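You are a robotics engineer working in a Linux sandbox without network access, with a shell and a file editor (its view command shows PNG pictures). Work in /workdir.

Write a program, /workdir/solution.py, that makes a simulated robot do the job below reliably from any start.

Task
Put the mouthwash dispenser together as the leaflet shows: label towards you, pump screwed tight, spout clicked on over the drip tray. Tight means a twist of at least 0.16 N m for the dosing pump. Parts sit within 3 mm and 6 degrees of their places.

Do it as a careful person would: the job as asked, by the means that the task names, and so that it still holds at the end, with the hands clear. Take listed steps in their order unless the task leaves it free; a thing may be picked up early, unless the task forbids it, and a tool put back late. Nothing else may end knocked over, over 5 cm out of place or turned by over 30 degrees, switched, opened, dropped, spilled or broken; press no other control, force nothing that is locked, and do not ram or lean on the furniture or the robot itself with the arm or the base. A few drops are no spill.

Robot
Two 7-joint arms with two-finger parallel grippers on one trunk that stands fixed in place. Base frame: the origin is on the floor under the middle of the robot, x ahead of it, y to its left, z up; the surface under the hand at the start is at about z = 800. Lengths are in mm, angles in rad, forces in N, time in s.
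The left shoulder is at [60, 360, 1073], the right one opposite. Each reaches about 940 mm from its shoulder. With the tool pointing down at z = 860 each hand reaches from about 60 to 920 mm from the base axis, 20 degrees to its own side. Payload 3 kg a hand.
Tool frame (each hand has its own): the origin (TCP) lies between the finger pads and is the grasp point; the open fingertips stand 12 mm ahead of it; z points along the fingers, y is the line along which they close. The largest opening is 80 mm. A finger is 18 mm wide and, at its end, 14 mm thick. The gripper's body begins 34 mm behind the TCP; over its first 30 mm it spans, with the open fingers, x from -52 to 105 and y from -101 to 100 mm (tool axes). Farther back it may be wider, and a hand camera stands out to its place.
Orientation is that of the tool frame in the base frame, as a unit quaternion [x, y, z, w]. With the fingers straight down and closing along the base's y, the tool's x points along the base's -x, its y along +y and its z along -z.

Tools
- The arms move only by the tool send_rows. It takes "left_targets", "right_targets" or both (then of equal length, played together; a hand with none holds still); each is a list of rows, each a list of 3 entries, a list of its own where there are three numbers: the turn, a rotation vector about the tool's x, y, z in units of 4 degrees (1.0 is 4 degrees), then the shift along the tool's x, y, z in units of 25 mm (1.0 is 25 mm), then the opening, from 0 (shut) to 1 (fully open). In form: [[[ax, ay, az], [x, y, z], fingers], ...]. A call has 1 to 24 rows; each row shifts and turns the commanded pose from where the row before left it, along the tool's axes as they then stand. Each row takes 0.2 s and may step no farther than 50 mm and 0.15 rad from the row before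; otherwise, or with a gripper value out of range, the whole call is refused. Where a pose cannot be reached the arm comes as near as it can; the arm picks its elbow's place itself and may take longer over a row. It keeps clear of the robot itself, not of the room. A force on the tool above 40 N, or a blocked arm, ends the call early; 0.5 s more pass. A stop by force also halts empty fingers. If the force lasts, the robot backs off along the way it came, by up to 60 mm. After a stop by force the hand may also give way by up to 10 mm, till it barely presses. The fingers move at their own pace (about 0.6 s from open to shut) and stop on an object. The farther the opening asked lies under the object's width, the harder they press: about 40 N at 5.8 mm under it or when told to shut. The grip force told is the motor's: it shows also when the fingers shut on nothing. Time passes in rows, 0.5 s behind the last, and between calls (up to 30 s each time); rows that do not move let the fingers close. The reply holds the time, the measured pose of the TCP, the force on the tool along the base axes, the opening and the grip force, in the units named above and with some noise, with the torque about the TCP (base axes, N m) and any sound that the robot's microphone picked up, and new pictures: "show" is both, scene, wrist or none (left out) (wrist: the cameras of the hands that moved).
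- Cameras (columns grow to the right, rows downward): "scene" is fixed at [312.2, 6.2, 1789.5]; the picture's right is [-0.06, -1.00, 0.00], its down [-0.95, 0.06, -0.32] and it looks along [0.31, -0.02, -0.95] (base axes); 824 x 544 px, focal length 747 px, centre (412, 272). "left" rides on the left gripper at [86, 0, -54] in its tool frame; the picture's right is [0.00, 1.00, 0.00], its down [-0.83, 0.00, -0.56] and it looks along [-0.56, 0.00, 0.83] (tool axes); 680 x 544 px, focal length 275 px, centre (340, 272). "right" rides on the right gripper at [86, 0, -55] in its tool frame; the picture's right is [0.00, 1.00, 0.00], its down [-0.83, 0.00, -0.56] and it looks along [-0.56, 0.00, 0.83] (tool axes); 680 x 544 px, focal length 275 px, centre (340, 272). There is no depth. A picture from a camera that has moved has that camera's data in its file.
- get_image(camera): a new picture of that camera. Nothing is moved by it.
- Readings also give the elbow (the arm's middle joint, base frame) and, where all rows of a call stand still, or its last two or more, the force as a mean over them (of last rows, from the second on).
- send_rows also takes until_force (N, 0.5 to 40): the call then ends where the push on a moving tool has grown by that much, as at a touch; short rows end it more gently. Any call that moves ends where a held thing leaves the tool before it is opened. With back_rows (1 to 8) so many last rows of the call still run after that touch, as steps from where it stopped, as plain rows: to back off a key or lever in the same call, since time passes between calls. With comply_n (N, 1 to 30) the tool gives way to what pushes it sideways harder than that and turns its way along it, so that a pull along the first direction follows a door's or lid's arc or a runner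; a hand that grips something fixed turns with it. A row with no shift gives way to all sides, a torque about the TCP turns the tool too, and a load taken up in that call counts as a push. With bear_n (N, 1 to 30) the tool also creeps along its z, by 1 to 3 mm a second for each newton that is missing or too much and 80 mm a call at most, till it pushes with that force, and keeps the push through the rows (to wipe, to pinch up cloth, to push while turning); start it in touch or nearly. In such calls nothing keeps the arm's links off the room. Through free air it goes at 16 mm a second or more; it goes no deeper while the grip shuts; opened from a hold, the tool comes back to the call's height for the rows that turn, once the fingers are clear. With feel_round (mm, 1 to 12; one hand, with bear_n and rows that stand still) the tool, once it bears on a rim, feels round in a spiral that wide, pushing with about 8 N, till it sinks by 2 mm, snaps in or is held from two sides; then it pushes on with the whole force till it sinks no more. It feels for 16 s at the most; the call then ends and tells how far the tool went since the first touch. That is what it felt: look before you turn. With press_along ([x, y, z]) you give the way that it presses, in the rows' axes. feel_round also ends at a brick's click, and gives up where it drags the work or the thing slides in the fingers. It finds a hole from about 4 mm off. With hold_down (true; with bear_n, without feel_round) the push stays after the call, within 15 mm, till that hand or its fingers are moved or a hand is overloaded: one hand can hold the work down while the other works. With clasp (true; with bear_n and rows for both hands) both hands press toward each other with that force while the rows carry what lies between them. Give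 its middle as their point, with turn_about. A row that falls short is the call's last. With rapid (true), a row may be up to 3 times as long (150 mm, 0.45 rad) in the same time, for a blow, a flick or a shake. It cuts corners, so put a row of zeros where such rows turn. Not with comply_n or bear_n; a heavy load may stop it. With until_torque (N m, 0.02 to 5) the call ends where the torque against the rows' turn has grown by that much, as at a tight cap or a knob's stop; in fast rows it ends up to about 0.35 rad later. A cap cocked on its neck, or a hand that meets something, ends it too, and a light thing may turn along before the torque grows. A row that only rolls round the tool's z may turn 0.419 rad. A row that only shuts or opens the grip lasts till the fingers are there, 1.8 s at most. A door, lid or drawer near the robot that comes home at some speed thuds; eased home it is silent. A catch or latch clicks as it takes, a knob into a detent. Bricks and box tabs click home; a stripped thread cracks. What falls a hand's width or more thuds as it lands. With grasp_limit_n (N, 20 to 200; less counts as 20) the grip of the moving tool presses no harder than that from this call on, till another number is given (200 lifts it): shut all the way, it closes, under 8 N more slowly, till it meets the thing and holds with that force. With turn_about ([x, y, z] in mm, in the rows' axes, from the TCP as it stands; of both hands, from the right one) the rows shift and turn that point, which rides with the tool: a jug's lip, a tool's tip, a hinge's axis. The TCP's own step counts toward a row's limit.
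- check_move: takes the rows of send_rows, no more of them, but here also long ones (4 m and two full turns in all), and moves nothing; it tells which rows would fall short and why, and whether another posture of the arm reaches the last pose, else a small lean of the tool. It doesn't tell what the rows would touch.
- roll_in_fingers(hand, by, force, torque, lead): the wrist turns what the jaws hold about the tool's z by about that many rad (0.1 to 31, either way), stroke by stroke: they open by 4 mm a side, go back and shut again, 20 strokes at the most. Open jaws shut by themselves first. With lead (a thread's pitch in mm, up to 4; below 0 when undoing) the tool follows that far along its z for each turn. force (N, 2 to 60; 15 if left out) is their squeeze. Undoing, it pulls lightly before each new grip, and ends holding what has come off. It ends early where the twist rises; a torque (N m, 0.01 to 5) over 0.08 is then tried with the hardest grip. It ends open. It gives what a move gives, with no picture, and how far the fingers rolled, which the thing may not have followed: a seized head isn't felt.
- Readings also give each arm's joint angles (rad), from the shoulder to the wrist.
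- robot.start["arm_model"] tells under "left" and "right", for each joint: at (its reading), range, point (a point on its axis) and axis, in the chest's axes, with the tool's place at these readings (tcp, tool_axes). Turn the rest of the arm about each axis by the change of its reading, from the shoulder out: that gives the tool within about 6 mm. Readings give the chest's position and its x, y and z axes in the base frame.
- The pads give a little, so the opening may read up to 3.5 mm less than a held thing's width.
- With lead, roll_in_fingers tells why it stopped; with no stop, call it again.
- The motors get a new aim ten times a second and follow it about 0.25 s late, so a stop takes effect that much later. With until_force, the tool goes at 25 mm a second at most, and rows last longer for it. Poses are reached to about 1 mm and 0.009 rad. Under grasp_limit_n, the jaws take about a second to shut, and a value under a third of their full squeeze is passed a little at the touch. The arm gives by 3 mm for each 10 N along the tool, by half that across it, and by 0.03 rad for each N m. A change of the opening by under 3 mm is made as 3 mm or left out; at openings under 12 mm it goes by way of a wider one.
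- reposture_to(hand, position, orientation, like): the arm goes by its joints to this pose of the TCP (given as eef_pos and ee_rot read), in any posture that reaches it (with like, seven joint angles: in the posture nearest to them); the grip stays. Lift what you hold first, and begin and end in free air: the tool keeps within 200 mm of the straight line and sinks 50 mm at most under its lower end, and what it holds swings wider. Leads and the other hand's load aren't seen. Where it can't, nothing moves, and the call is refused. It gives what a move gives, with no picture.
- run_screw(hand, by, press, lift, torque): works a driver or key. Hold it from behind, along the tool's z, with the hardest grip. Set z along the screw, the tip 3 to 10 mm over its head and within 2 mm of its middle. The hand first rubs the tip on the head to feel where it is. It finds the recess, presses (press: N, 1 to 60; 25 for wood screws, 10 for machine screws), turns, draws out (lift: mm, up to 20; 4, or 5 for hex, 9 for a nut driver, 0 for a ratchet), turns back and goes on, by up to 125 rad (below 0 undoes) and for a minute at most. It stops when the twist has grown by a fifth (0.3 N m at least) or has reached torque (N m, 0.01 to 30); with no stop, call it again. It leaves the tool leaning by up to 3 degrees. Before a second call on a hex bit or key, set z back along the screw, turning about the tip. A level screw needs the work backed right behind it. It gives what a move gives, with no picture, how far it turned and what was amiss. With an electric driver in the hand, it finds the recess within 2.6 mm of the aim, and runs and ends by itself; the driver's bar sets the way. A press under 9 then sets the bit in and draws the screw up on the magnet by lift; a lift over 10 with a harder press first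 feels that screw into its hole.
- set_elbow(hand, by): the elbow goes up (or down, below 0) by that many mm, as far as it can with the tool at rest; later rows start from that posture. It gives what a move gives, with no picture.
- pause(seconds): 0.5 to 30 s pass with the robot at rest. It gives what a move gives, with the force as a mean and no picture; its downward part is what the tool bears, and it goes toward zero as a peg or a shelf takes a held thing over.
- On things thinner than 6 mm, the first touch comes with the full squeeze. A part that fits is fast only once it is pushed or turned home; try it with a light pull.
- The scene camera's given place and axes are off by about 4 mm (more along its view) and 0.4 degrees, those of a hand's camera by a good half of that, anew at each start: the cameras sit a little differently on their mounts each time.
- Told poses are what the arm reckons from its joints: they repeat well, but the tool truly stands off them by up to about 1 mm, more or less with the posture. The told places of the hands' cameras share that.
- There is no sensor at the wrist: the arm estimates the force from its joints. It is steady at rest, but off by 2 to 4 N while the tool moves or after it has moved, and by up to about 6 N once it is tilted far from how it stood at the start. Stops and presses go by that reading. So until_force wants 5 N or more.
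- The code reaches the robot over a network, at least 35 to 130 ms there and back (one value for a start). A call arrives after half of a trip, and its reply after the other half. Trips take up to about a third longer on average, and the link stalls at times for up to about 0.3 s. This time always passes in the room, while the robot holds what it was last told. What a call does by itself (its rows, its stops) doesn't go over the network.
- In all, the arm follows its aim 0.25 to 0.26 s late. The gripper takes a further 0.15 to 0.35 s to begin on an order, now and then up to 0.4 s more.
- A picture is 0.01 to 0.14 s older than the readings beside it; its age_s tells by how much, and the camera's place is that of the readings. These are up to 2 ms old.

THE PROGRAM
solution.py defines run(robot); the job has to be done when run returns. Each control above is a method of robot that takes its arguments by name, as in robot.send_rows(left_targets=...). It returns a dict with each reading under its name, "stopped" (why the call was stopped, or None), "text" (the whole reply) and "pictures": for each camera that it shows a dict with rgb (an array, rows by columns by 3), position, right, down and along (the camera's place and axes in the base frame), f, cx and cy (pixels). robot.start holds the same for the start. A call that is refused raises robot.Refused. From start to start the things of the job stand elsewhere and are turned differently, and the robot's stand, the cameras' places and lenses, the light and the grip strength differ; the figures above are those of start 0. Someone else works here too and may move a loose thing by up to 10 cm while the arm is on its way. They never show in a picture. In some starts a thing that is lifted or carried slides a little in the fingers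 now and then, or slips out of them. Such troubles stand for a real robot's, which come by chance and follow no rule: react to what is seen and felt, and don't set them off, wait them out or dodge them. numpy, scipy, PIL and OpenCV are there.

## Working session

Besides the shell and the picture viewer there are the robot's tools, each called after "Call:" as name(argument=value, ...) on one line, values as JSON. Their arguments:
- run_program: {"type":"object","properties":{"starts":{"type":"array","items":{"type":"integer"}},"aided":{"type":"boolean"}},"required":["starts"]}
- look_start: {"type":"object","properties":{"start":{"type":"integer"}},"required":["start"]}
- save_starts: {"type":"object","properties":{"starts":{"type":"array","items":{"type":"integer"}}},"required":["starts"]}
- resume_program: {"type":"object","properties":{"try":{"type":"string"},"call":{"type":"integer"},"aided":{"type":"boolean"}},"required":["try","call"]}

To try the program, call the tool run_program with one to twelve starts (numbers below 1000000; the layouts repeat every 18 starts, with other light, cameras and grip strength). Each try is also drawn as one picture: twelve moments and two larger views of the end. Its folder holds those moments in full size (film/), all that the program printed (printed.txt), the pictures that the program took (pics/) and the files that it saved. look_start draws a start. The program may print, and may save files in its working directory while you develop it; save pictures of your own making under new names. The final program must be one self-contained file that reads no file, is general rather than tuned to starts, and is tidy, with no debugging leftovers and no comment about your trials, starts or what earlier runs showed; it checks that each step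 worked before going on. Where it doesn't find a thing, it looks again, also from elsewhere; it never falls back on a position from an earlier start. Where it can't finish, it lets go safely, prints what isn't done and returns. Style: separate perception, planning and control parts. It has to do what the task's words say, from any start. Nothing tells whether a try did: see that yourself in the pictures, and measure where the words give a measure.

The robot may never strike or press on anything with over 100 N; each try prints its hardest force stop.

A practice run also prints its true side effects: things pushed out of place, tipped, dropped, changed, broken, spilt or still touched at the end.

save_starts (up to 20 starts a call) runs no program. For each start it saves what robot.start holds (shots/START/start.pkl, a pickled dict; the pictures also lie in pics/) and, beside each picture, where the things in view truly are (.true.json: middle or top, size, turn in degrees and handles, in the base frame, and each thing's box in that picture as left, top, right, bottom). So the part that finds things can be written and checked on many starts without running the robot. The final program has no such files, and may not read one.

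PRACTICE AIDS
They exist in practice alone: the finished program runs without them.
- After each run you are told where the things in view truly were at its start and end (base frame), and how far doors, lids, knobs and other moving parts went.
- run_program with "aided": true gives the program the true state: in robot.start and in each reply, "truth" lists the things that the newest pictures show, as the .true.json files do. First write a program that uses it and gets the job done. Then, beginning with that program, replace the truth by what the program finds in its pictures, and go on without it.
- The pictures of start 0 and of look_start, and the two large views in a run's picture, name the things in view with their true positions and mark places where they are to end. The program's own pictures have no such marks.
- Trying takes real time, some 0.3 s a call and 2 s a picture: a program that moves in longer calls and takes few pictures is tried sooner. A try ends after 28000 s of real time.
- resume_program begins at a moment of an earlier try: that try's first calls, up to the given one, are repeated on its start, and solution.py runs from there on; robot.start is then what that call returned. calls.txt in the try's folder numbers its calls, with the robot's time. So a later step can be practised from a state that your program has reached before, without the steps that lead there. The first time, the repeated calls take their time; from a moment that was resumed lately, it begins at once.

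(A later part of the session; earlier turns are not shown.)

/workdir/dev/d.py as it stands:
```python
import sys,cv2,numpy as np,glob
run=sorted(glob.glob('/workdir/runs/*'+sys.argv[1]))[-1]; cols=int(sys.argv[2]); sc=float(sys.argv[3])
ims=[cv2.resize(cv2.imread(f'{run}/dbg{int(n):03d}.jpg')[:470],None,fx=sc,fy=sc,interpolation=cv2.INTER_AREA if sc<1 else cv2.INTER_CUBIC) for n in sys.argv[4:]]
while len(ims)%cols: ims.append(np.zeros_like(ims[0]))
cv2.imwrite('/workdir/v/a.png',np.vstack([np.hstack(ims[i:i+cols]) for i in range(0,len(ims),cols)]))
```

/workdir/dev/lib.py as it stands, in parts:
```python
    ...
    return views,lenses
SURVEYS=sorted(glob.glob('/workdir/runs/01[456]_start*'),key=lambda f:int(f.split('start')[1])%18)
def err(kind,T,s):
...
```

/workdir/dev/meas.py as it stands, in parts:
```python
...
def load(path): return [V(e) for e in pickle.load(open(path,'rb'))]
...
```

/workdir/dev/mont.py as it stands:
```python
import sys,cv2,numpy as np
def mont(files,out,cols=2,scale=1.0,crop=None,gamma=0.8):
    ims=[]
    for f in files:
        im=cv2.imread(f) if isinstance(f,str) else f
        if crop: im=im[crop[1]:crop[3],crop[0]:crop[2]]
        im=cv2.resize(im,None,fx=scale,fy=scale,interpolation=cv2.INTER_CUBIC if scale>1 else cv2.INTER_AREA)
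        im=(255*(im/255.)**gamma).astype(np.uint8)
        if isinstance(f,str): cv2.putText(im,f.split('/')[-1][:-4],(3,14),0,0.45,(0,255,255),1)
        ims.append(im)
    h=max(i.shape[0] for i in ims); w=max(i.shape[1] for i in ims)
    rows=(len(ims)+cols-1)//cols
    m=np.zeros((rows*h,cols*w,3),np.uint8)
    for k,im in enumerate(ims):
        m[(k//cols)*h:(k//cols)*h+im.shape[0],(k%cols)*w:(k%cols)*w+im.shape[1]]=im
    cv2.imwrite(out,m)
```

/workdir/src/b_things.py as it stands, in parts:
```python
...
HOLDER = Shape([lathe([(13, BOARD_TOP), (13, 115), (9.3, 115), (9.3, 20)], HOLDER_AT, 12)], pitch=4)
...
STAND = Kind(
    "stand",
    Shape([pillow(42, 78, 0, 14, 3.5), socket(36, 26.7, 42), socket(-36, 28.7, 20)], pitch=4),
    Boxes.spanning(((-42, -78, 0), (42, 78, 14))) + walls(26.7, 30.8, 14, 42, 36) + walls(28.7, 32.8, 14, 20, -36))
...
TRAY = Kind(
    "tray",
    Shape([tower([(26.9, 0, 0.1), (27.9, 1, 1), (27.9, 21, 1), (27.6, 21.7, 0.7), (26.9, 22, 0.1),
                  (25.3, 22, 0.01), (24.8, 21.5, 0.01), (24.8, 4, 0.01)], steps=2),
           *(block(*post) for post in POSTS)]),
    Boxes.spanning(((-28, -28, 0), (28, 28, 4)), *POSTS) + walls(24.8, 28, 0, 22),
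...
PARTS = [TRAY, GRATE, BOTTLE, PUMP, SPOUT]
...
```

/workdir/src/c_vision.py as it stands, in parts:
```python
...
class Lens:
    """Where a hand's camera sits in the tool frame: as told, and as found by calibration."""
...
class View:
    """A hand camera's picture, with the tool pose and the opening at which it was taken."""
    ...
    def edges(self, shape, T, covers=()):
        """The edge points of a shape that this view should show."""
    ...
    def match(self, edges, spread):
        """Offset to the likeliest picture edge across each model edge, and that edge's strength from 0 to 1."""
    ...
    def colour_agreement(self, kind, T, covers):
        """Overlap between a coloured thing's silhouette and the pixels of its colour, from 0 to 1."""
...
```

```bash
cd /workdir && cut -c1-200 runs/018_start5/printed.txt | head -120
```

```text
   39   find stand True [650.8 -62.8 828.5] tilt 0
   39   find bottle True [739.2 165.4 863.7] tilt 0
   39   find tray True [571.  135.9 819.9] tilt 0
   39   find spout True [ 560.5 -151.4  812.1] tilt 1
   39   find grate True [680.8  78.8 819.9] tilt 0
   39   find pump True [ 671.  -174.2  822. ] tilt 81
   39 TAKE tray
   39    plan tray 102 holds; lS 0.6(0.0), lS 0.6(0.0), rS 0.6(0.0), rS 0.6(0.0)
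   73   look 9 l [571.7 136.4 898.2] head -162 lean 0 | tray 0.56 [-1.  -0.2 -1.4], grate 0.85 [-0.1 -0.2 -0.2]
   76   look 10 l [570.6 134.6 857.9] head -162 lean 3 | tray 0.57 [-1.3 -0.4 -1.5], grate 0.74 [-0.1 -0.2 -0.2]
   84    jaws 0 -> 55.2
   86   look 11 l [569.5 135.6 844.5] head -162 lean 0 | grate 0.55 [-0.1 -0.2 -0.2], tray 0.55 [-0.3 -0.1  0.1]
   86    plan tray 1 holds; lp 9.6(0.0), lp 9.6(0.0), lp 9.6(0.0)
   91 SET DOWN tray [ 475.2 -170.2  799.2]
   92   look 12 l [ 473.2 -169.6  830.4] head -180 lean 0 | spout 0.78 [-0.3 -0.2  0.2], tray 0.39 [-0.9 -0.8 -0.3]
   96    stop: the force on the tool changed by as much as w  [ 473.6 -169.8  829.6] F [-1.  -0.2  0.5] w 54.7
   97    jaws 65 -> 64.7
  100   look 13 l [ 471.7 -169.4  889.5] head -180 lean 2 | spout 0.77 [-0.3 -0.2  0.3], tray 0.56 [-1.1  0.3 -1.5]
  100 TAKE tray
  100    plan tray 105 holds; lS 0.6(0.0), lS 0.6(0.0), rS 0.6(0.0), rS 0.6(0.0)
  103   look 14 l [ 474.8 -171.4  888.5] head -180 lean 1 | spout 0.75 [-0.3 -0.5  0.8], tray 0.50 [-1.3  0.2 -1.7]
  107   look 15 l [ 474.7 -171.1  848.3] head -180 lean 1 | spout 0.74 [-0.3 -0.5  1. ], tray 0.40 [-1.2  0.1 -1.3]
  115    jaws 0 -> 55.3
  117   look 16 l [ 475.4 -169.5  836.3] head -180 lean 1 | spout 0.72 [-0.3 -0.4  0.6], tray 0.43 [-0.7 -0.5  0. ]
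  117    plan tray 1 holds; lp 9.6(0.0), lp 9.6(0.0), lp 9.6(0.0)
  120 SET DOWN tray [ 475.2 -170.2  799.2]
  121   look 17 l [ 474.9 -170.6  831.1] head -180 lean 1 | spout 0.74 [-0.3 -0.3  0.2], tray 0.38 [-1.  -0.7 -0.2]
  125    stop: the force on the tool changed by as much as w  [ 475.8 -170.   818.5] F [-0.6  0.3 -0.6] w 55.3
  126    jaws 65 -> 65.3
  129   look 18 l [ 475.6 -169.8  878.2] head -179 lean 1 | spout 0.69 [-0.3 -0.3  0.2], tray 0.49 [-1.2  0.3 -1.8]
  129 TAKE tray
  129    plan tray 103 holds; lS 0.6(0.0), lS 0.6(0.0), rS 0.6(0.0), rS 0.6(0.0)
  132   look 19 l [ 474.4 -170.2  888.6] head -179 lean 1 | spout 0.73 [-0.3 -0.3  0.2], tray 0.53 [-1.   0.3 -1.8]
  136   look 20 l [ 475.2 -169.7  848.4] head -179 lean 0 | spout 0.78 [-0.3 -0.3  0.2], tray 0.45 [-0.9  0.2 -1.7]
  144    jaws 0 -> 55.2
  146   look 21 l [ 475.2 -169.7  836.2] head -179 lean 1 | spout 0.76 [-0.5 -0.5  0.5], tray 0.43 [-1.5 -0.9 -0.6]
  146    plan tray 1 holds; lp 9.6(0.0), lp 9.6(0.0), lp 9.6(0.0)
  149 SET DOWN tray [ 475.2 -170.2  799.2]
  150   look 22 l [ 475.1 -169.9  832.3] head -179 lean 1 | spout 0.77 [-0.4 -0.4  0.6], tray 0.42 [-0.7 -0.1 -0.4]
  154    stop: the force on the tool changed by as much as w  [ 475.3 -169.6  818.6] F [-0.9  1.5  0.4] w 55.2
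  155    jaws 65 -> 65.2
  157   look 23 l [ 474.6 -168.4  878. ] head -179 lean 1 | spout 0.73 [-0.4 -0.4  0.6], tray 0.52 [-1.1 -0.5 -1.8]
  157 TAKE tray
  157    plan tray 104 holds; lS 0.6(0.0), lS 0.6(0.0), rS 0.6(0.0), rS 0.6(0.0)
  161   look 24 l [ 474.7 -171.   888.6] head -179 lean 1 | spout 0.74 [-0.4 -0.4  0.6], tray 0.52 [-1.1 -0.5 -1.8]
  164   look 25 l [ 475.4 -169.8  848.1] head -179 lean 1 | spout 0.72 [-0.4 -0.4  0.6], tray 0.43 [-1.  -0.4 -1.5]
  173    jaws 0 -> 55.2
  175   look 26 l [ 474.9 -169.9  835.4] head -179 lean 1 | spout 0.67 [-0.4 -0.4  0.6], tray 0.41 [-0.9  0.  -0. ]
  175    plan tray 1 holds; lp 9.6(0.0), lp 9.6(0.0), lp 9.6(0.0)
  178 SET DOWN tray [ 475.2 -170.2  799.2]
  179   look 27 l [ 475.2 -170.   831.9] head -179 lean 1 | spout 0.78 [-0.4 -0.4  0.6], tray 0.40 [-0.6 -0.1 -0.5]
  183    stop: the force on the tool changed by as much as w  [ 475.7 -170.6  818.2] F [-1.   1.7  0.9] w 55.2
  184    jaws 65 -> 65.2
  187   look 28 l [ 475.3 -171.   878. ] head -180 lean 1 | spout 0.71 [-0.4 -0.4  0.6], tray 0.50 [-1.6 -0.6 -1.7]
  187 TAKE tray
  187    plan tray 101 holds; lS 0.6(0.0), lS 0.6(0.0), rS 0.6(0.0), rS 0.6(0.0)
  190   look 29 l [ 474.6 -170.5  888.6] head -180 lean 0 | spout 0.76 [-0.4 -0.4  0.6], tray 0.55 [-1.6 -0.6 -1.6]
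  194   look 30 l [ 475.3 -170.5  848.5] head -180 lean 1 | spout 0.74 [-0.4 -0.4  0.6], tray 0.45 [-1.7 -0.5 -1.5]
  202    jaws 0 -> 55.2
  204   look 31 l [ 475.4 -171.1  836.6] head -180 lean 1 | spout 0.76 [-0.4 -0.4  0.6], tray 0.42 [-1.  -0.1 -0. ]
  204    plan tray 1 holds; lp 9.6(0.0), lp 9.6(0.0), lp 9.6(0.0)
  207 SET DOWN tray [ 475.2 -170.2  799.2]
  208   look 32 l [ 474.4 -169.5  831.8] head -180 lean 1 | spout 0.60 [-0.4 -0.4  0.6], tray 0.41 [-1.1 -0.6  0.2]
  214    jaws 65 -> 65.2
  216   look 33 l [ 474.6 -170.1  875.1] head -180 lean 0 | spout 0.72 [-0.4 -0.4  0.6], tray 0.48 [-0.9 -0.2 -1.7]
  216 TAKE tray
  216    plan tray 103 holds; lS 0.6(0.0), lS 0.6(0.0), rS 0.6(0.0), rS 0.6(0.0)
  220   look 34 l [ 475.6 -172.1  888.1] head -180 lean 1 | spout 0.75 [-0.4 -0.4  0.6], tray 0.50 [-0.9 -0.3 -1.7]
  223   look 35 l [ 474.8 -170.7  848.2] head 180 lean 1 | spout 0.67 [-0.4 -0.4  0.6], tray 0.39 [-1.1 -0.2 -1.4]
  232    jaws 0 -> 55.2
  234   look 36 l [ 475.  -170.3  836.1] head 180 lean 1 | spout 0.66 [-0.4 -0.4  0.6], tray 0.42 [-1.8 -0.2 -0.4]
  234    plan tray 1 holds; lp 9.6(0.0), lp 9.6(0.0), lp 9.6(0.0)
  237 SET DOWN tray [ 475.2 -170.2  799.2]
  238   look 37 l [ 475.2 -169.9  831.7] head 180 lean 1 | spout 0.73 [-0.4 -0.4  0.6], tray 0.41 [-1.1 -0.1 -0.3]
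  242    stop: the force on the tool changed by as much as w  [ 475.2 -170.7  818. ] F [-0.3  1.2 -0.4] w 55.2
  244    jaws 65 -> 65.2
  246   look 38 l [ 475.4 -171.9  877.6] head 180 lean 1 | spout 0.75 [-0.4 -0.4  0.6], tray 0.48 [-1.5  0.3 -1.8]
  246 TAKE tray
  246    plan tray 101 holds; lS 0.6(0.0), lS 0.6(0.0), rS 0.6(0.0), rS 0.6(0.0)
  249   look 39 l [ 474.6 -169.8  887.9] head -180 lean 0 | spout 0.74 [-0.4 -0.4  0.6], tray 0.54 [-1.4  0.2 -1.8]
  253   look 40 l [ 475.  -171.   849.3] head -180 lean 0 | spout 0.76 [-0.4 -0.4  0.6], tray 0.43 [-1.6  0.2 -1.5]
  261    jaws 0 -> 55.2
  263   look 41 l [ 475.3 -170.5  836.5] head -180 lean 0 | spout 0.72 [-0.4 -0.4  0.6], tray 0.42 [-1.2 -0.6  0.2]
  263    plan tray 1 holds; lp 9.6(0.0), lp 9.6(0.0), lp 9.6(0.0)
  266 SET DOWN tray [ 475.2 -170.2  799.2]
  267   look 42 l [ 474.6 -170.   831.5] head -180 lean 0 | spout 0.76 [-0.4 -0.4  0.6], tray 0.41 [-1.  -0.1  0.2]
  271    stop: the force on the tool changed by as much as w  [ 475.9 -170.6  818.3] F [-0.3 -0.1  1.1] w 55.2
  272    jaws 65 -> 65.2
  275   look 43 l [ 476.  -170.3  878.2] head -180 lean 0 | spout 0.76 [-0.4 -0.4  0.6], tray 0.51 [-1.1  0.2 -2. ]
  275 TAKE tray
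  275    plan tray 101 holds; lS 0.6(0.0), lS 0.6(0.0), rS 0.6(0.0), rS 0.6(0.0)
  278   look 44 l [ 474.3 -171.   887.8] head -180 lean 0 | spout 0.73 [-0.4 -0.4  0.6], tray 0.55 [-1.2  0.2 -1.7]
  282   look 45 l [ 476.2 -170.   848.6] head -180 lean 1 | spout 0.69 [-0.4 -0.4  0.6], tray 0.45 [-1.2  0.4 -1.5]
  290    jaws 0 -> 55.2
  292   look 46 l [ 475.2 -171.1  836.4] head -180 lean 1 | spout 0.68 [-0.4 -0.4  0.6], tray 0.41 [-0.8 -0.2 -0.4]
  292    plan tray 1 holds; lp 9.6(0.0), lp 9.6(0.0), lp 9.6(0.0)
  296 SET DOWN tray [ 475.2 -170.2  799.2]
  297   look 47 l [ 474.3 -169.7  832.6] head -180 lean 1 | spout 0.77 [-0.3 -0.5  0.9], tray 0.41 [-0.8  0.1 -0.3]
  301    stop: the force on the tool changed by as much as w  [ 474.6 -170.2  819.2] F [-1.4  2.8 -0.9] w 55.2
  302    jaws 65 -> 65.2
  305   look 48 l [ 475.1 -169.8  879. ] head -180 lean 1 | spout 0.66 [-0.3 -0.5  0.9], tray 0.52 [-1.3 -0.2 -1.9]
  305 TAKE tray
  305    plan tray 100 holds; lS 0.6(0.0), lS 0.6(0.0), rS 0.6(0.0), rS 0.6(0.0)
  308   look 49 l [ 474.5 -169.7  888.2] head -180 lean 1 | spout 0.74 [-0.3 -0.5  0.9], tray 0.56 [-1.3 -0.2 -1.7]
  312   look 50 l [ 474.8 -169.8  847.8] head -180 lean 0 | spout 0.77 [-0.3 -0.5  0.9], tray 0.46 [-1.1 -0.2 -1.6]
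  320    jaws 0 -> 55.2
  322   look 51 l [ 474.8 -170.5  836.2] head -180 lean 0 | spout 0.70 [-0.3 -0.5  0.9], tray 0.41 [-1.1 -0.6  0.2]
  322    plan tray 1 holds; lp 9.6(0.0), lp 9.6(0.0), lp 9.6(0.0)
  325 SET DOWN tray [ 475.2 -170.2  799.2]
  326   look 52 l [ 473.4 -169.6  831.4] head -180 lean 0 | spout 0.73 [-0.4 -0.3  0.6], tray 0.40 [-1.4  0.2  0.4]
  330    stop: the force on the tool changed by as much as w  [ 474.8 -169.9  818. ] F [-0.7  1.4  0.7] w 55.2
  331    jaws 65 -> 65.2
  333   look 53 l [ 474.6 -169.5  877.9] head -180 lean 1 | spout 0.73 [-0.4 -0.3  0.6], tray 0.52 [-1.4 -0.3 -1.7]
  333 TAKE tray
  333    plan tray 104 holds; lS 0.6(0.0), lS 0.6(0.0), rS 0.6(0.0), rS 0.6(0.0)
  336   look 54 l [ 475.3 -170.5  888.7] head -180 lean 0 | spout 0.74 [-0.4 -0.3  0.6], tray 0.53 [-1.1 -0.2 -1.4]
  340   look 55 l [ 475.6 -170.2  848.2] head -180 lean 1 | spout 0.79 [-0.4 -0.3  0.6], tray 0.45 [-1.3 -0.1 -1.3]
  348    jaws 0 -> 55.2
  350   look 56 l [ 475.7 -170.2  836.2] head -179 lean 1 | spout 0.76 [-0.4 -0.3  0.6], tray 0.42 [-1.3 -0.4  0.1]
  350    plan tray 1 holds; lp 9.6(0.0), lp 9.6(0.0), lp 9.6(0.0)
```

```bash
cd /workdir && cut -c1-200 runs/018_start3/printed.txt | head -110; python dev/d.py start3 2 1 46 48 50 45
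```

```text
   40   find stand True [706.   91.2 825.7] tilt 1
   40   find bottle True [795.5 184.1 864.8] tilt 0
   40   find tray True [594.1 336.4 818.8] tilt 12
   40   find spout True [797.  311.2 818.8] tilt 7
   40   find grate True [618.1 137.2 820.7] tilt 0
   40   find pump True [620.2  -5.6 822.1] tilt 80
   40 TAKE tray
   40    plan tray 64 holds; lS 0.8(0.1), lS 0.8(0.1), lS 0.8(0.1), lS 1.0(0.3)
   74   find tray False 
   74   look 9 l [578.  335.7 896.5] head 40 lean 11 | tray? 0.00 [ 52.1 -66.6   7.8]
Setback: the tray is not where it was.
   81   look 10 l [624.5 338.2 977.1] head -0 lean 10 | 
   81   find tray False 
   91   look 11 l [598.7 366.9 977.6] head 80 lean 10 | 
   91   find tray False 
  109   look 12 l [600.7 305.8 976.7] head -80 lean 10 | 
  109   find tray True [542.  403.3 810.9] tilt 1
  109 TAKE tray
  109    plan tray 59 holds; lS 0.7(0.0), lS 0.7(0.0), lS 0.7(0.0), lS 0.7(0.0)
  129   look 13 l [542.2 404.5 889.8] head 97 lean 1 | tray 0.37 [-0.1  0.1 -0. ]
  132   find tray False 
  132   look 14 l [542.  404.2 850.4] head 97 lean 1 | tray? 0.28 [-0.1  0.1 -0. ]
Setback: the tray is not where it was.
  141   look 15 l [574.3 404.2 977.1] head -0 lean 10 | 
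  141   find tray True [541.9 403.5 811.2] tilt 1
  141 TAKE tray
  141    plan tray 60 holds; lS 0.7(0.0), lS 0.7(0.0), lS 0.7(0.0), lS 0.7(0.0)
  153   look 16 l [541.9 404.6 890. ] head 97 lean 1 | tray 0.36 [-0.1  0.5  0.1]
  156   find tray False 
  156   look 17 l [540.9 405.  849.9] head 96 lean 1 | tray? 0.29 [-0.1  0.5  0.1]
Setback: the tray is not where it was.
  164   look 18 l [573.  404.7 977.2] head 0 lean 10 | 
  164   find tray False 
  176   look 19 l [546.8 434.  976.9] head 80 lean 10 | 
  176   find tray True [541.7 403.3 811.2] tilt 1
  176 TAKE tray
  176    plan tray 61 holds; lS 0.7(0.0), lS 0.7(0.0), lS 0.7(0.0), lS 0.7(0.0)
  188   look 20 l [541.6 404.9 890.3] head 97 lean 1 | tray 0.37 [-0.3  0.5 -0.1]
  191   look 21 l [541.7 405.  850.3] head 97 lean 1 | tray 0.35 [-0.3  0.7 -0.2]
  199    jaws 0 -> 55.3
  201   look 22 l [541.6 404.  837.1] head 97 lean 1 | tray 0.16 [0.6 0.9 5.1]
Setback: the tray can't be made out in the jaws.
  201    plan tray 1 holds; lS 0.7(0.0)
  206    stop: the held thing left the tool; the commanded p  [636.1 196.8 892.9] F [ 1.5 -1.  -1.1] w 0.0
Setback: the left hand was stopped: stopped in row 17 (left hand): the held thing left the tool; the commanded pose is now the measured one.
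Setback: the tray slipped out of the jaws.
  209   look 23 l [666.7 198.2 986.6] head 0 lean 10 | 
  214   look 24 l [641.2 227.3 986.1] head 80 lean 10 | 
  214   find tray True [625.9 219.4 820.1] tilt 1
  214 TAKE tray
  214    plan tray 73 holds; lS 1.1(0.3), lS 1.1(0.3), lS 1.1(0.3), lS 1.1(0.4)
  221   look 25 l [638.7 219.2 899.4] head -2 lean 11 | grate 0.71 [0.  0.2 0.8], tray 0.78 [-0.   0.3  0.5]
  225   look 26 l [632.2 218.9 859.9] head -2 lean 12 | stand 0.73 [0.2 0.3 0.5], grate 0.77 [0.  0.5 1.7], tray 0.71 [ 0.3  0.1 -0.1]
  233    jaws 0 -> 55.3
  235   look 27 l [630.  219.2 848.6] head -2 lean 13 | stand 0.67 [0.2 0.3 0.5], grate 0.76 [0.  0.6 1.8], tray 0.60 [ 0.9  0.3 -0. ]
  235    plan tray 1 holds; lS 1.0(0.0), lS 1.3(0.0)
  241 SEAT tray
  242   look 28 l [700.2  54.4 861.8] head -90 lean 13 | stand 0.85 [ 0.1 -0.3  0.9], bottle 0.68 [ 0.6  0.6 -0.4], grate 0.93 [ 0.1 -0.3  1.2], pump 0.51 [0.2 0.4 0.1], tray 0.60 [ 0.4 -0.9  0. ]
  248    stop: the force on the tool changed by as much as w  [700.   54.1 845.4] F [0.  1.  2.7] w 55.3
  248    off seat tray 0.1 -0.2 0.7
  249    jaws 65 -> 65.4
  252   look 29 l [700.9  41.5 903.7] head -91 lean 12 | stand 0.82 [ 0.1 -0.   0.8], bottle 0.91 [ 0.6  0.6 -0.4], grate 0.94 [ 0.4 -0.2  1.6], pump 0.63 [0.2 0.4 0.2], tray 0.81 [-0.1 -0.2 -0.5]
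  252    off seat tray 0.3 -1.3 1.3
  252 TAKE grate
  252    plan grate 33 holds; lS 0.6(0.0), rS 0.6(0.0), lS 1.0(0.4), rS 1.0(0.4)
  258   look 30 l [617.9 115.8 901.8] head 179 lean 0 | stand 0.81 [ 0.1 -0.1  1. ], grate 0.88 [ 0.3 -0.2  1.5], pump 0.71 [0.2 0.4 0.5], tray 0.73 [-0.3 -0.1 -0.1]
  262   look 31 l [617.8 115.9 861. ] head 179 lean 0 | stand 0.82 [ 0.1 -0.   0.8], grate 0.88 [ 0.1 -0.1  1.1], pump 0.66 [0.3 0.3 0.3], tray 0.75 [-0.2 -0.2 -0.2]
  270    jaws 0 -> 2.3
  272   look 32 l [617.8 116.8 848.5] head 178 lean 0 | stand 0.80 [ 0.1 -0.   0.8], pump 0.63 [-0.   0.  -0.1], tray 0.67 [-0.2 -0.2 -0.3], grate 0.89 [-0.5 -0.4  0.9]
  272    plan grate 1 holds; lS 0.2(0.0)
  278 SEAT grate
  279   look 33 l [720.9  53.5 875.5] head -91 lean 1 | stand 0.83 [ 0.4 -0.1  1.3], bottle 0.45 [ 0.6  0.6 -0.4], pump 0.56 [-0.   0.  -0.1], tray 0.64 [ 0.4 -0.4  0.7], grate 0.89 [0.2 1.1 2.6]
  284   look 34 l [722.3  52.  879.4] head -92 lean 2 | stand 0.77 [ 0.3 -0.1  1.1], bottle 0.50 [ 0.6  0.6 -0.4], pump 0.63 [-0.   0.  -0.1], tray 0.58 [0.4 0.1 1.1], grate 0.91 [ 0.3 -0.6  0.7]
  289   look 35 l [721.3  53.4 881.9] head -91 lean 1 | stand 0.79 [ 0.4 -0.1  1.1], bottle 0.45 [ 0.6  0.6 -0.4], pump 0.61 [-0.   0.  -0.1], tray 0.61 [ 0.3 -0.2  0.5], grate 0.91 [ 0.3 -0.4  1.2]
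  295    stop: the force on the tool changed by as much as w  [722.   53.4 865.8] F [1.3 0.8 1.4] w 2.1
  295    off seat grate 0.6 0.6 0.1
  296    jaws 12 -> 12.2
  299   look 36 l [722.9  54.3 925.5] head -91 lean 1 | stand 0.83 [0.3 0.1 1. ], bottle 0.75 [ 0.6  0.6 -0.4], tray 0.47 [ 0.6 -0.  -0.1], grate 0.91 [0.2 0.3 1.3]
  299    off seat grate 0.7 1.4 0.8
  299 TAKE bottle
  299    plan bottle 37 holds; lS 0.0(0.0), lS 0.0(0.0), lS 0.4(0.2), lS 0.5(0.2)
  304   look 37 l [794.9 184.4 962.6] head -41 lean 0 | bottle 0.75 [ 0.7  0.5 -0.3]
  309   look 38 l [794.7 184.4 922.1] head -41 lean 0 | stand 0.78 [0.2 0.1 0.6], bottle 0.68 [ 0.7  0.3 -0.2], spout 0.79 [0.1 0.3 0.4]
  318    jaws 0 -> 51.1
  320   look 39 l [795.4 184.4 910. ] head -41 lean 0 | stand 0.78 [0.2 0.1 0.7], spout 0.80 [0.2 0.3 0.6], bottle 0.73 [ 2.1 -1.1 -1.3]
  320    plan bottle 1 holds; lS 0.0(0.0)
  329 SEAT bottle
  330   look 40 l [703.2 125.6 947.5] head -179 lean 1 | stand 0.77 [-0.1  0.   0.5], tray 0.51 [ 0.1  0.1 -0.4], grate 0.86 [0.2 0.1 0.9], bottle 0.78 [-1.7  0.2 -0.6]
  334   look 41 l [702.8 126.7 946.3] head 180 lean 1 | stand 0.77 [-0.2 -0.   0.9], tray 0.51 [-0.1 -0.1 -0.3], grate 0.87 [0.4 0.2 1.4], bottle 0.78 [-1.7 -0.6  0.6]
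  343    stop: the force on the tool changed by as much as w  [702.4 125.5 907.2] F [1.1 0.5 1.9] w 51.1
  343    off seat bottle 0.6 0.1 0.5
  344    jaws 61 -> 61.2
  346   look 42 l [703.9 125.5 966.6] head 180 lean 2 | stand 0.81 [0.  0.  0.8], tray 0.49 [ 0.3  0.3 -0.1], grate 0.88 [0.1 0.2 1.3], bottle 0.75 [-1.3 -0.5 -1.5]
  346    off seat bottle 1.3 -2.8 0.6
  346 TAKE pump
  346    plan pump 81 holds; lS 6.7(3.2), lS 6.7(3.2), lS 6.7(3.2), rS 6.7(3.2)
  361   look 43 l [612.5  56.1 899.4] head 80 lean 23 | stand 0.69 [-0.1  0.1  0.4], pump 0.72 [-0.   0.  -0.1], tray 0.52 [ 0.3  0.4 -0.1], grate 0.82 [-0.2  0.1  1. ], bottle 0.26 [-1.3 -0.5 -1.5]
  365   look 44 l [618.2  41.7 861.5] head 80 lean 23 | stand 0.74 [-0.1  0.3  0.5], pump 0.73 [0.3 0.5 0.2], tray 0.44 [0.4 1.  0.5], grate 0.74 [-0.2  0.1  1.2]
  373    jaws 0 -> 34.6
  375   look 45 l [619.4  37.4 852.3] head 80 lean 23 | stand 0.74 [-0.1  0.3  0.5], tray 0.42 [0.3 0.9 0.3], grate 0.76 [-0.9  0.1  1.4], pump 0.81 [-0.4  0.1  0.9]
  375    plan pump 1 holds; lS 3.6(0.0), lS 3.6(0.0), lS 3.6(0.0)
  385 SEAT pump
  386   look 46 l [ 697.4  131.8 1047.1] head -72 lean 61 | bottle 0.69 [0.3 0.9 0.3], pump 0.76 [0.4 0.6 0.3]
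  390   look 47 l [ 699.2  133.5 1050. ] head -72 lean 60 | bottle 0.71 [0.1 1.7 0.8], pump 0.77 [0.4 0.4 0.3]
  398   look 48 l [699.5 133.6 986.8] head -72 lean 60 | stand 0.76 [-0.1  0.3  0.5], tray 0.70 [0.3 0.9 0.3], bottle 0.65 [-0.1  2.2  1.1], pump 0.75 [0.3 1.  0.9]
  405    stop: the force on the tool changed by as much as w  [698.8 133.9 946.9] F [-1.1  1.6 -0.3] w 34.6
  405    off seat pump 0.3 6.4 0.1
Setback: the pump didn't go in.
  408    plan pump 1 holds; lS 3.5(0.0), lS 3.5(0.0), lS 3.5(0.0)
  410 SEAT pump
```

View /workdir/v/a.png

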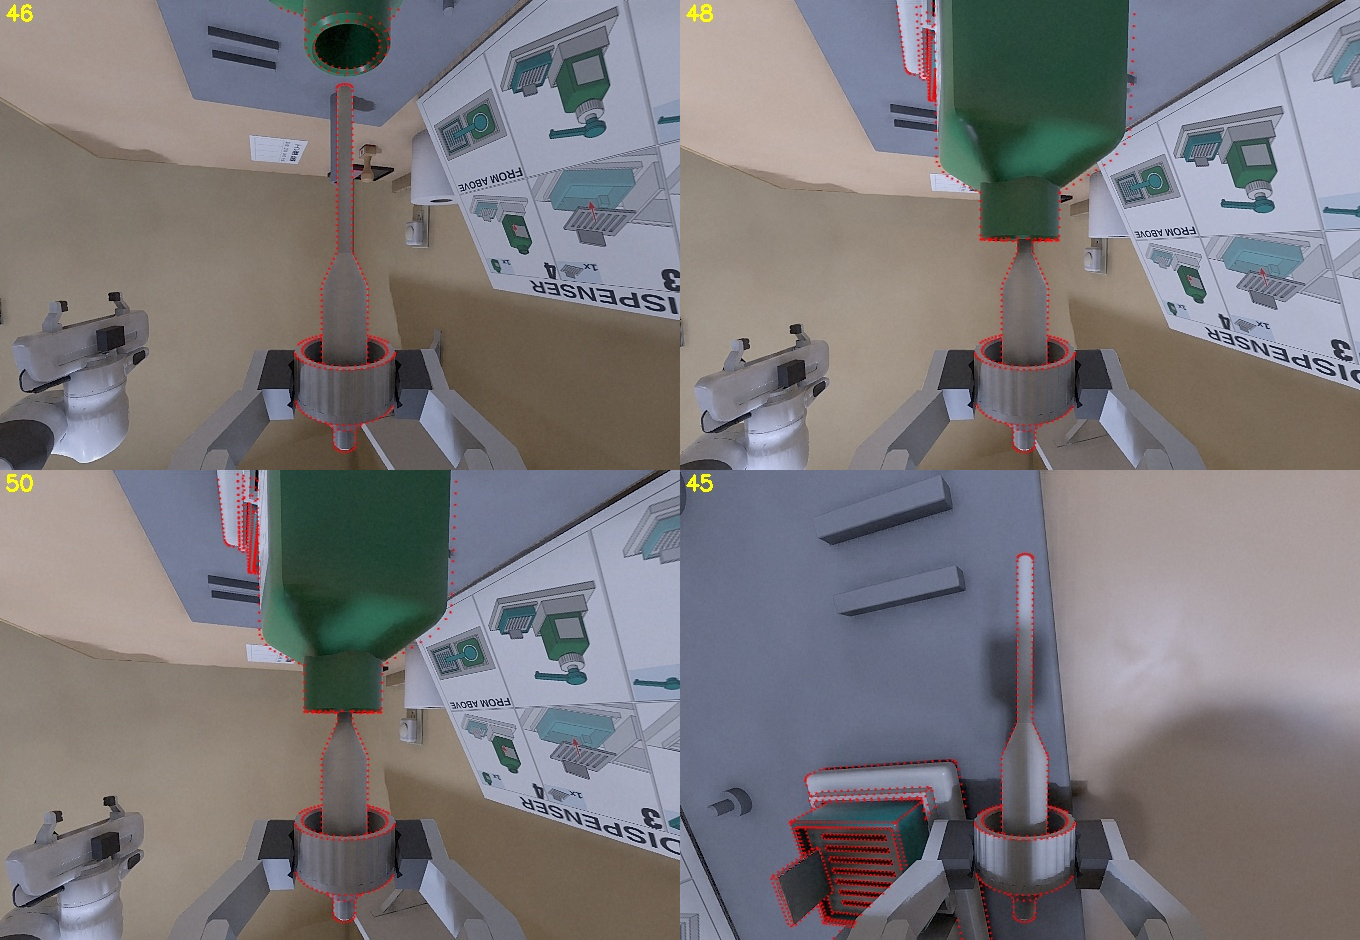

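```bash
cd /workdir && python dev/d.py start3 2 1 14 22 && cp v/a.png v/b.png && python dev/d.py start5 2 1 61 63 && python -c "
import cv2,numpy as np
cv2.imwrite('v/a.png',np.vstack([cv2.imread('v/b.png'),cv2.imread('v/a.png')]))"
```

```text
(no output)
```

View /workdir/v/a.png

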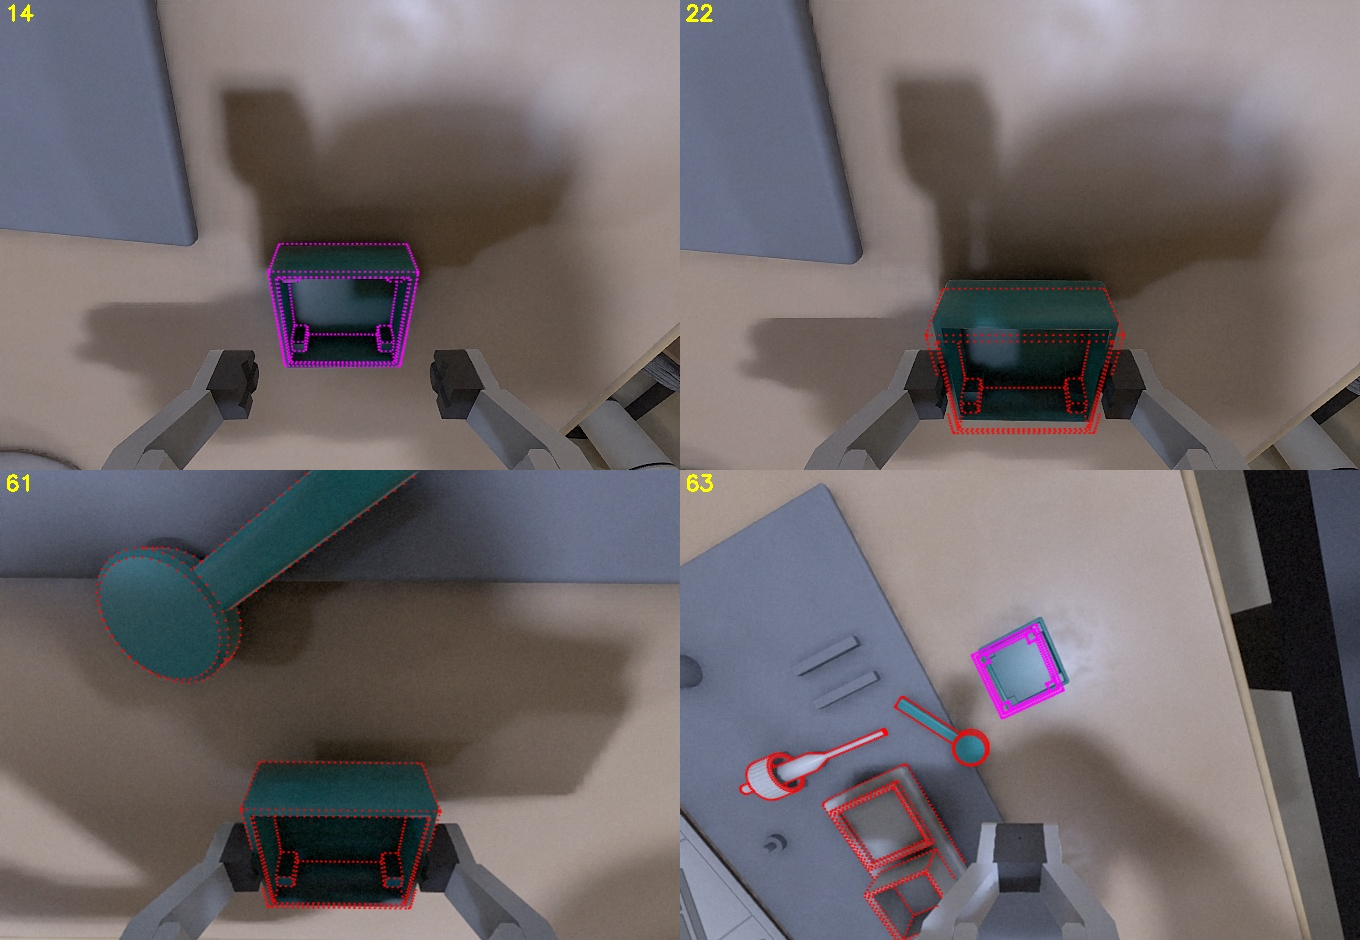

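```bash
cd /workdir && export OMP_NUM_THREADS=1 && cat >> dev/lib.py <<'E'
KINDS={k.name:k for k in (STAND,*PARTS)}
def load_log(folder):
    log=pickle.load(open(folder+'/log.pkl','rb'))
    for e in log:
        L=Lens(e['told']); L.mount=[x for x in log if x['hand']==e['hand']][-1]['mount']
        e['view']=View(e['pic'],e['tcp'],e['width'],L); e['P']={KINDS[n]:T for n,T in e['poses'].items()}
    return {e['n']:e for e in log}
def covers_of(e,k): return [(j.shape,U) for j,U in e['P'].items() if j is not k]+[(HOLDER,e['board'])]
E
cat > dev/t_tray.py <<'E'
from lib import *
ims=[]
for run,ns in (('018_start3',(13,14,21,25,27,28,29)),('018_start5',(9,10,11,12,13,61))):
    L=load_log('/workdir/runs/'+run)
    for n in ns:
        e=L[n]; v=e['view']; T=e['P'][TRAY]; cov=covers_of(e,TRAY)
        ed=v.edges(TRAY.shape,T,cov); m,s=v.match(ed,1.0); g=s*np.exp(-(m/1.3)**2)
        print(run,n,'edge %.2f colour %.2f faint %.3f'%(np.average(g,weights=ed.lengths),v.colour_agreement(TRAY,T,cov),v.faint))
        if n in (14,27,11,61):
            uv=ed.pixels; lo=(uv.min(0)-10).astype(int); hi=(uv.max(0)+10).astype(int); sc=640/max(hi-lo)
            im=cv2.resize(np.ascontiguousarray(v.rgb[lo[1]:hi[1],lo[0]:hi[0],::-1]),None,fx=sc,fy=sc,interpolation=cv2.INTER_CUBIC); im=(255*(im/255.)**.5).astype(np.uint8).copy()
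            for q,a in zip((uv-lo+.5)*sc-.5,g): cv2.circle(im,(int(q[0]*16),int(q[1]*16)),20,(0,int(255*a),int(255*(1-a))),-1,cv2.LINE_AA,4)
            c=np.zeros((560,640,3),np.uint8); c[:min(560,im.shape[0]),:im.shape[1]]=im[:560,:640]; ims.append(c)
cv2.imwrite('/workdir/v/a.png',np.vstack([np.hstack(ims[:2]),np.hstack(ims[2:])]))
E
python dev/t_tray.py
```

```text
018_start3 13 edge 0.69 colour 0.20 faint 0.022
018_start3 14 edge 0.55 colour 0.14 faint 0.023
018_start3 21 edge 0.70 colour 0.18 faint 0.022
018_start3 25 edge 0.71 colour 0.85 faint 0.022
018_start3 27 edge 0.67 colour 0.54 faint 0.022
018_start3 28 edge 0.63 colour 0.57 faint 0.025
018_start3 29 edge 0.74 colour 0.88 faint 0.024
018_start5 9 edge 0.65 colour 0.47 faint 0.025
018_start5 10 edge 0.66 colour 0.49 faint 0.028
018_start5 11 edge 0.54 colour 0.55 faint 0.029
018_start5 12 edge 0.55 colour 0.27 faint 0.028
018_start5 13 edge 0.63 colour 0.49 faint 0.026
018_start5 61 edge 0.52 colour 0.31 faint 0.030
```

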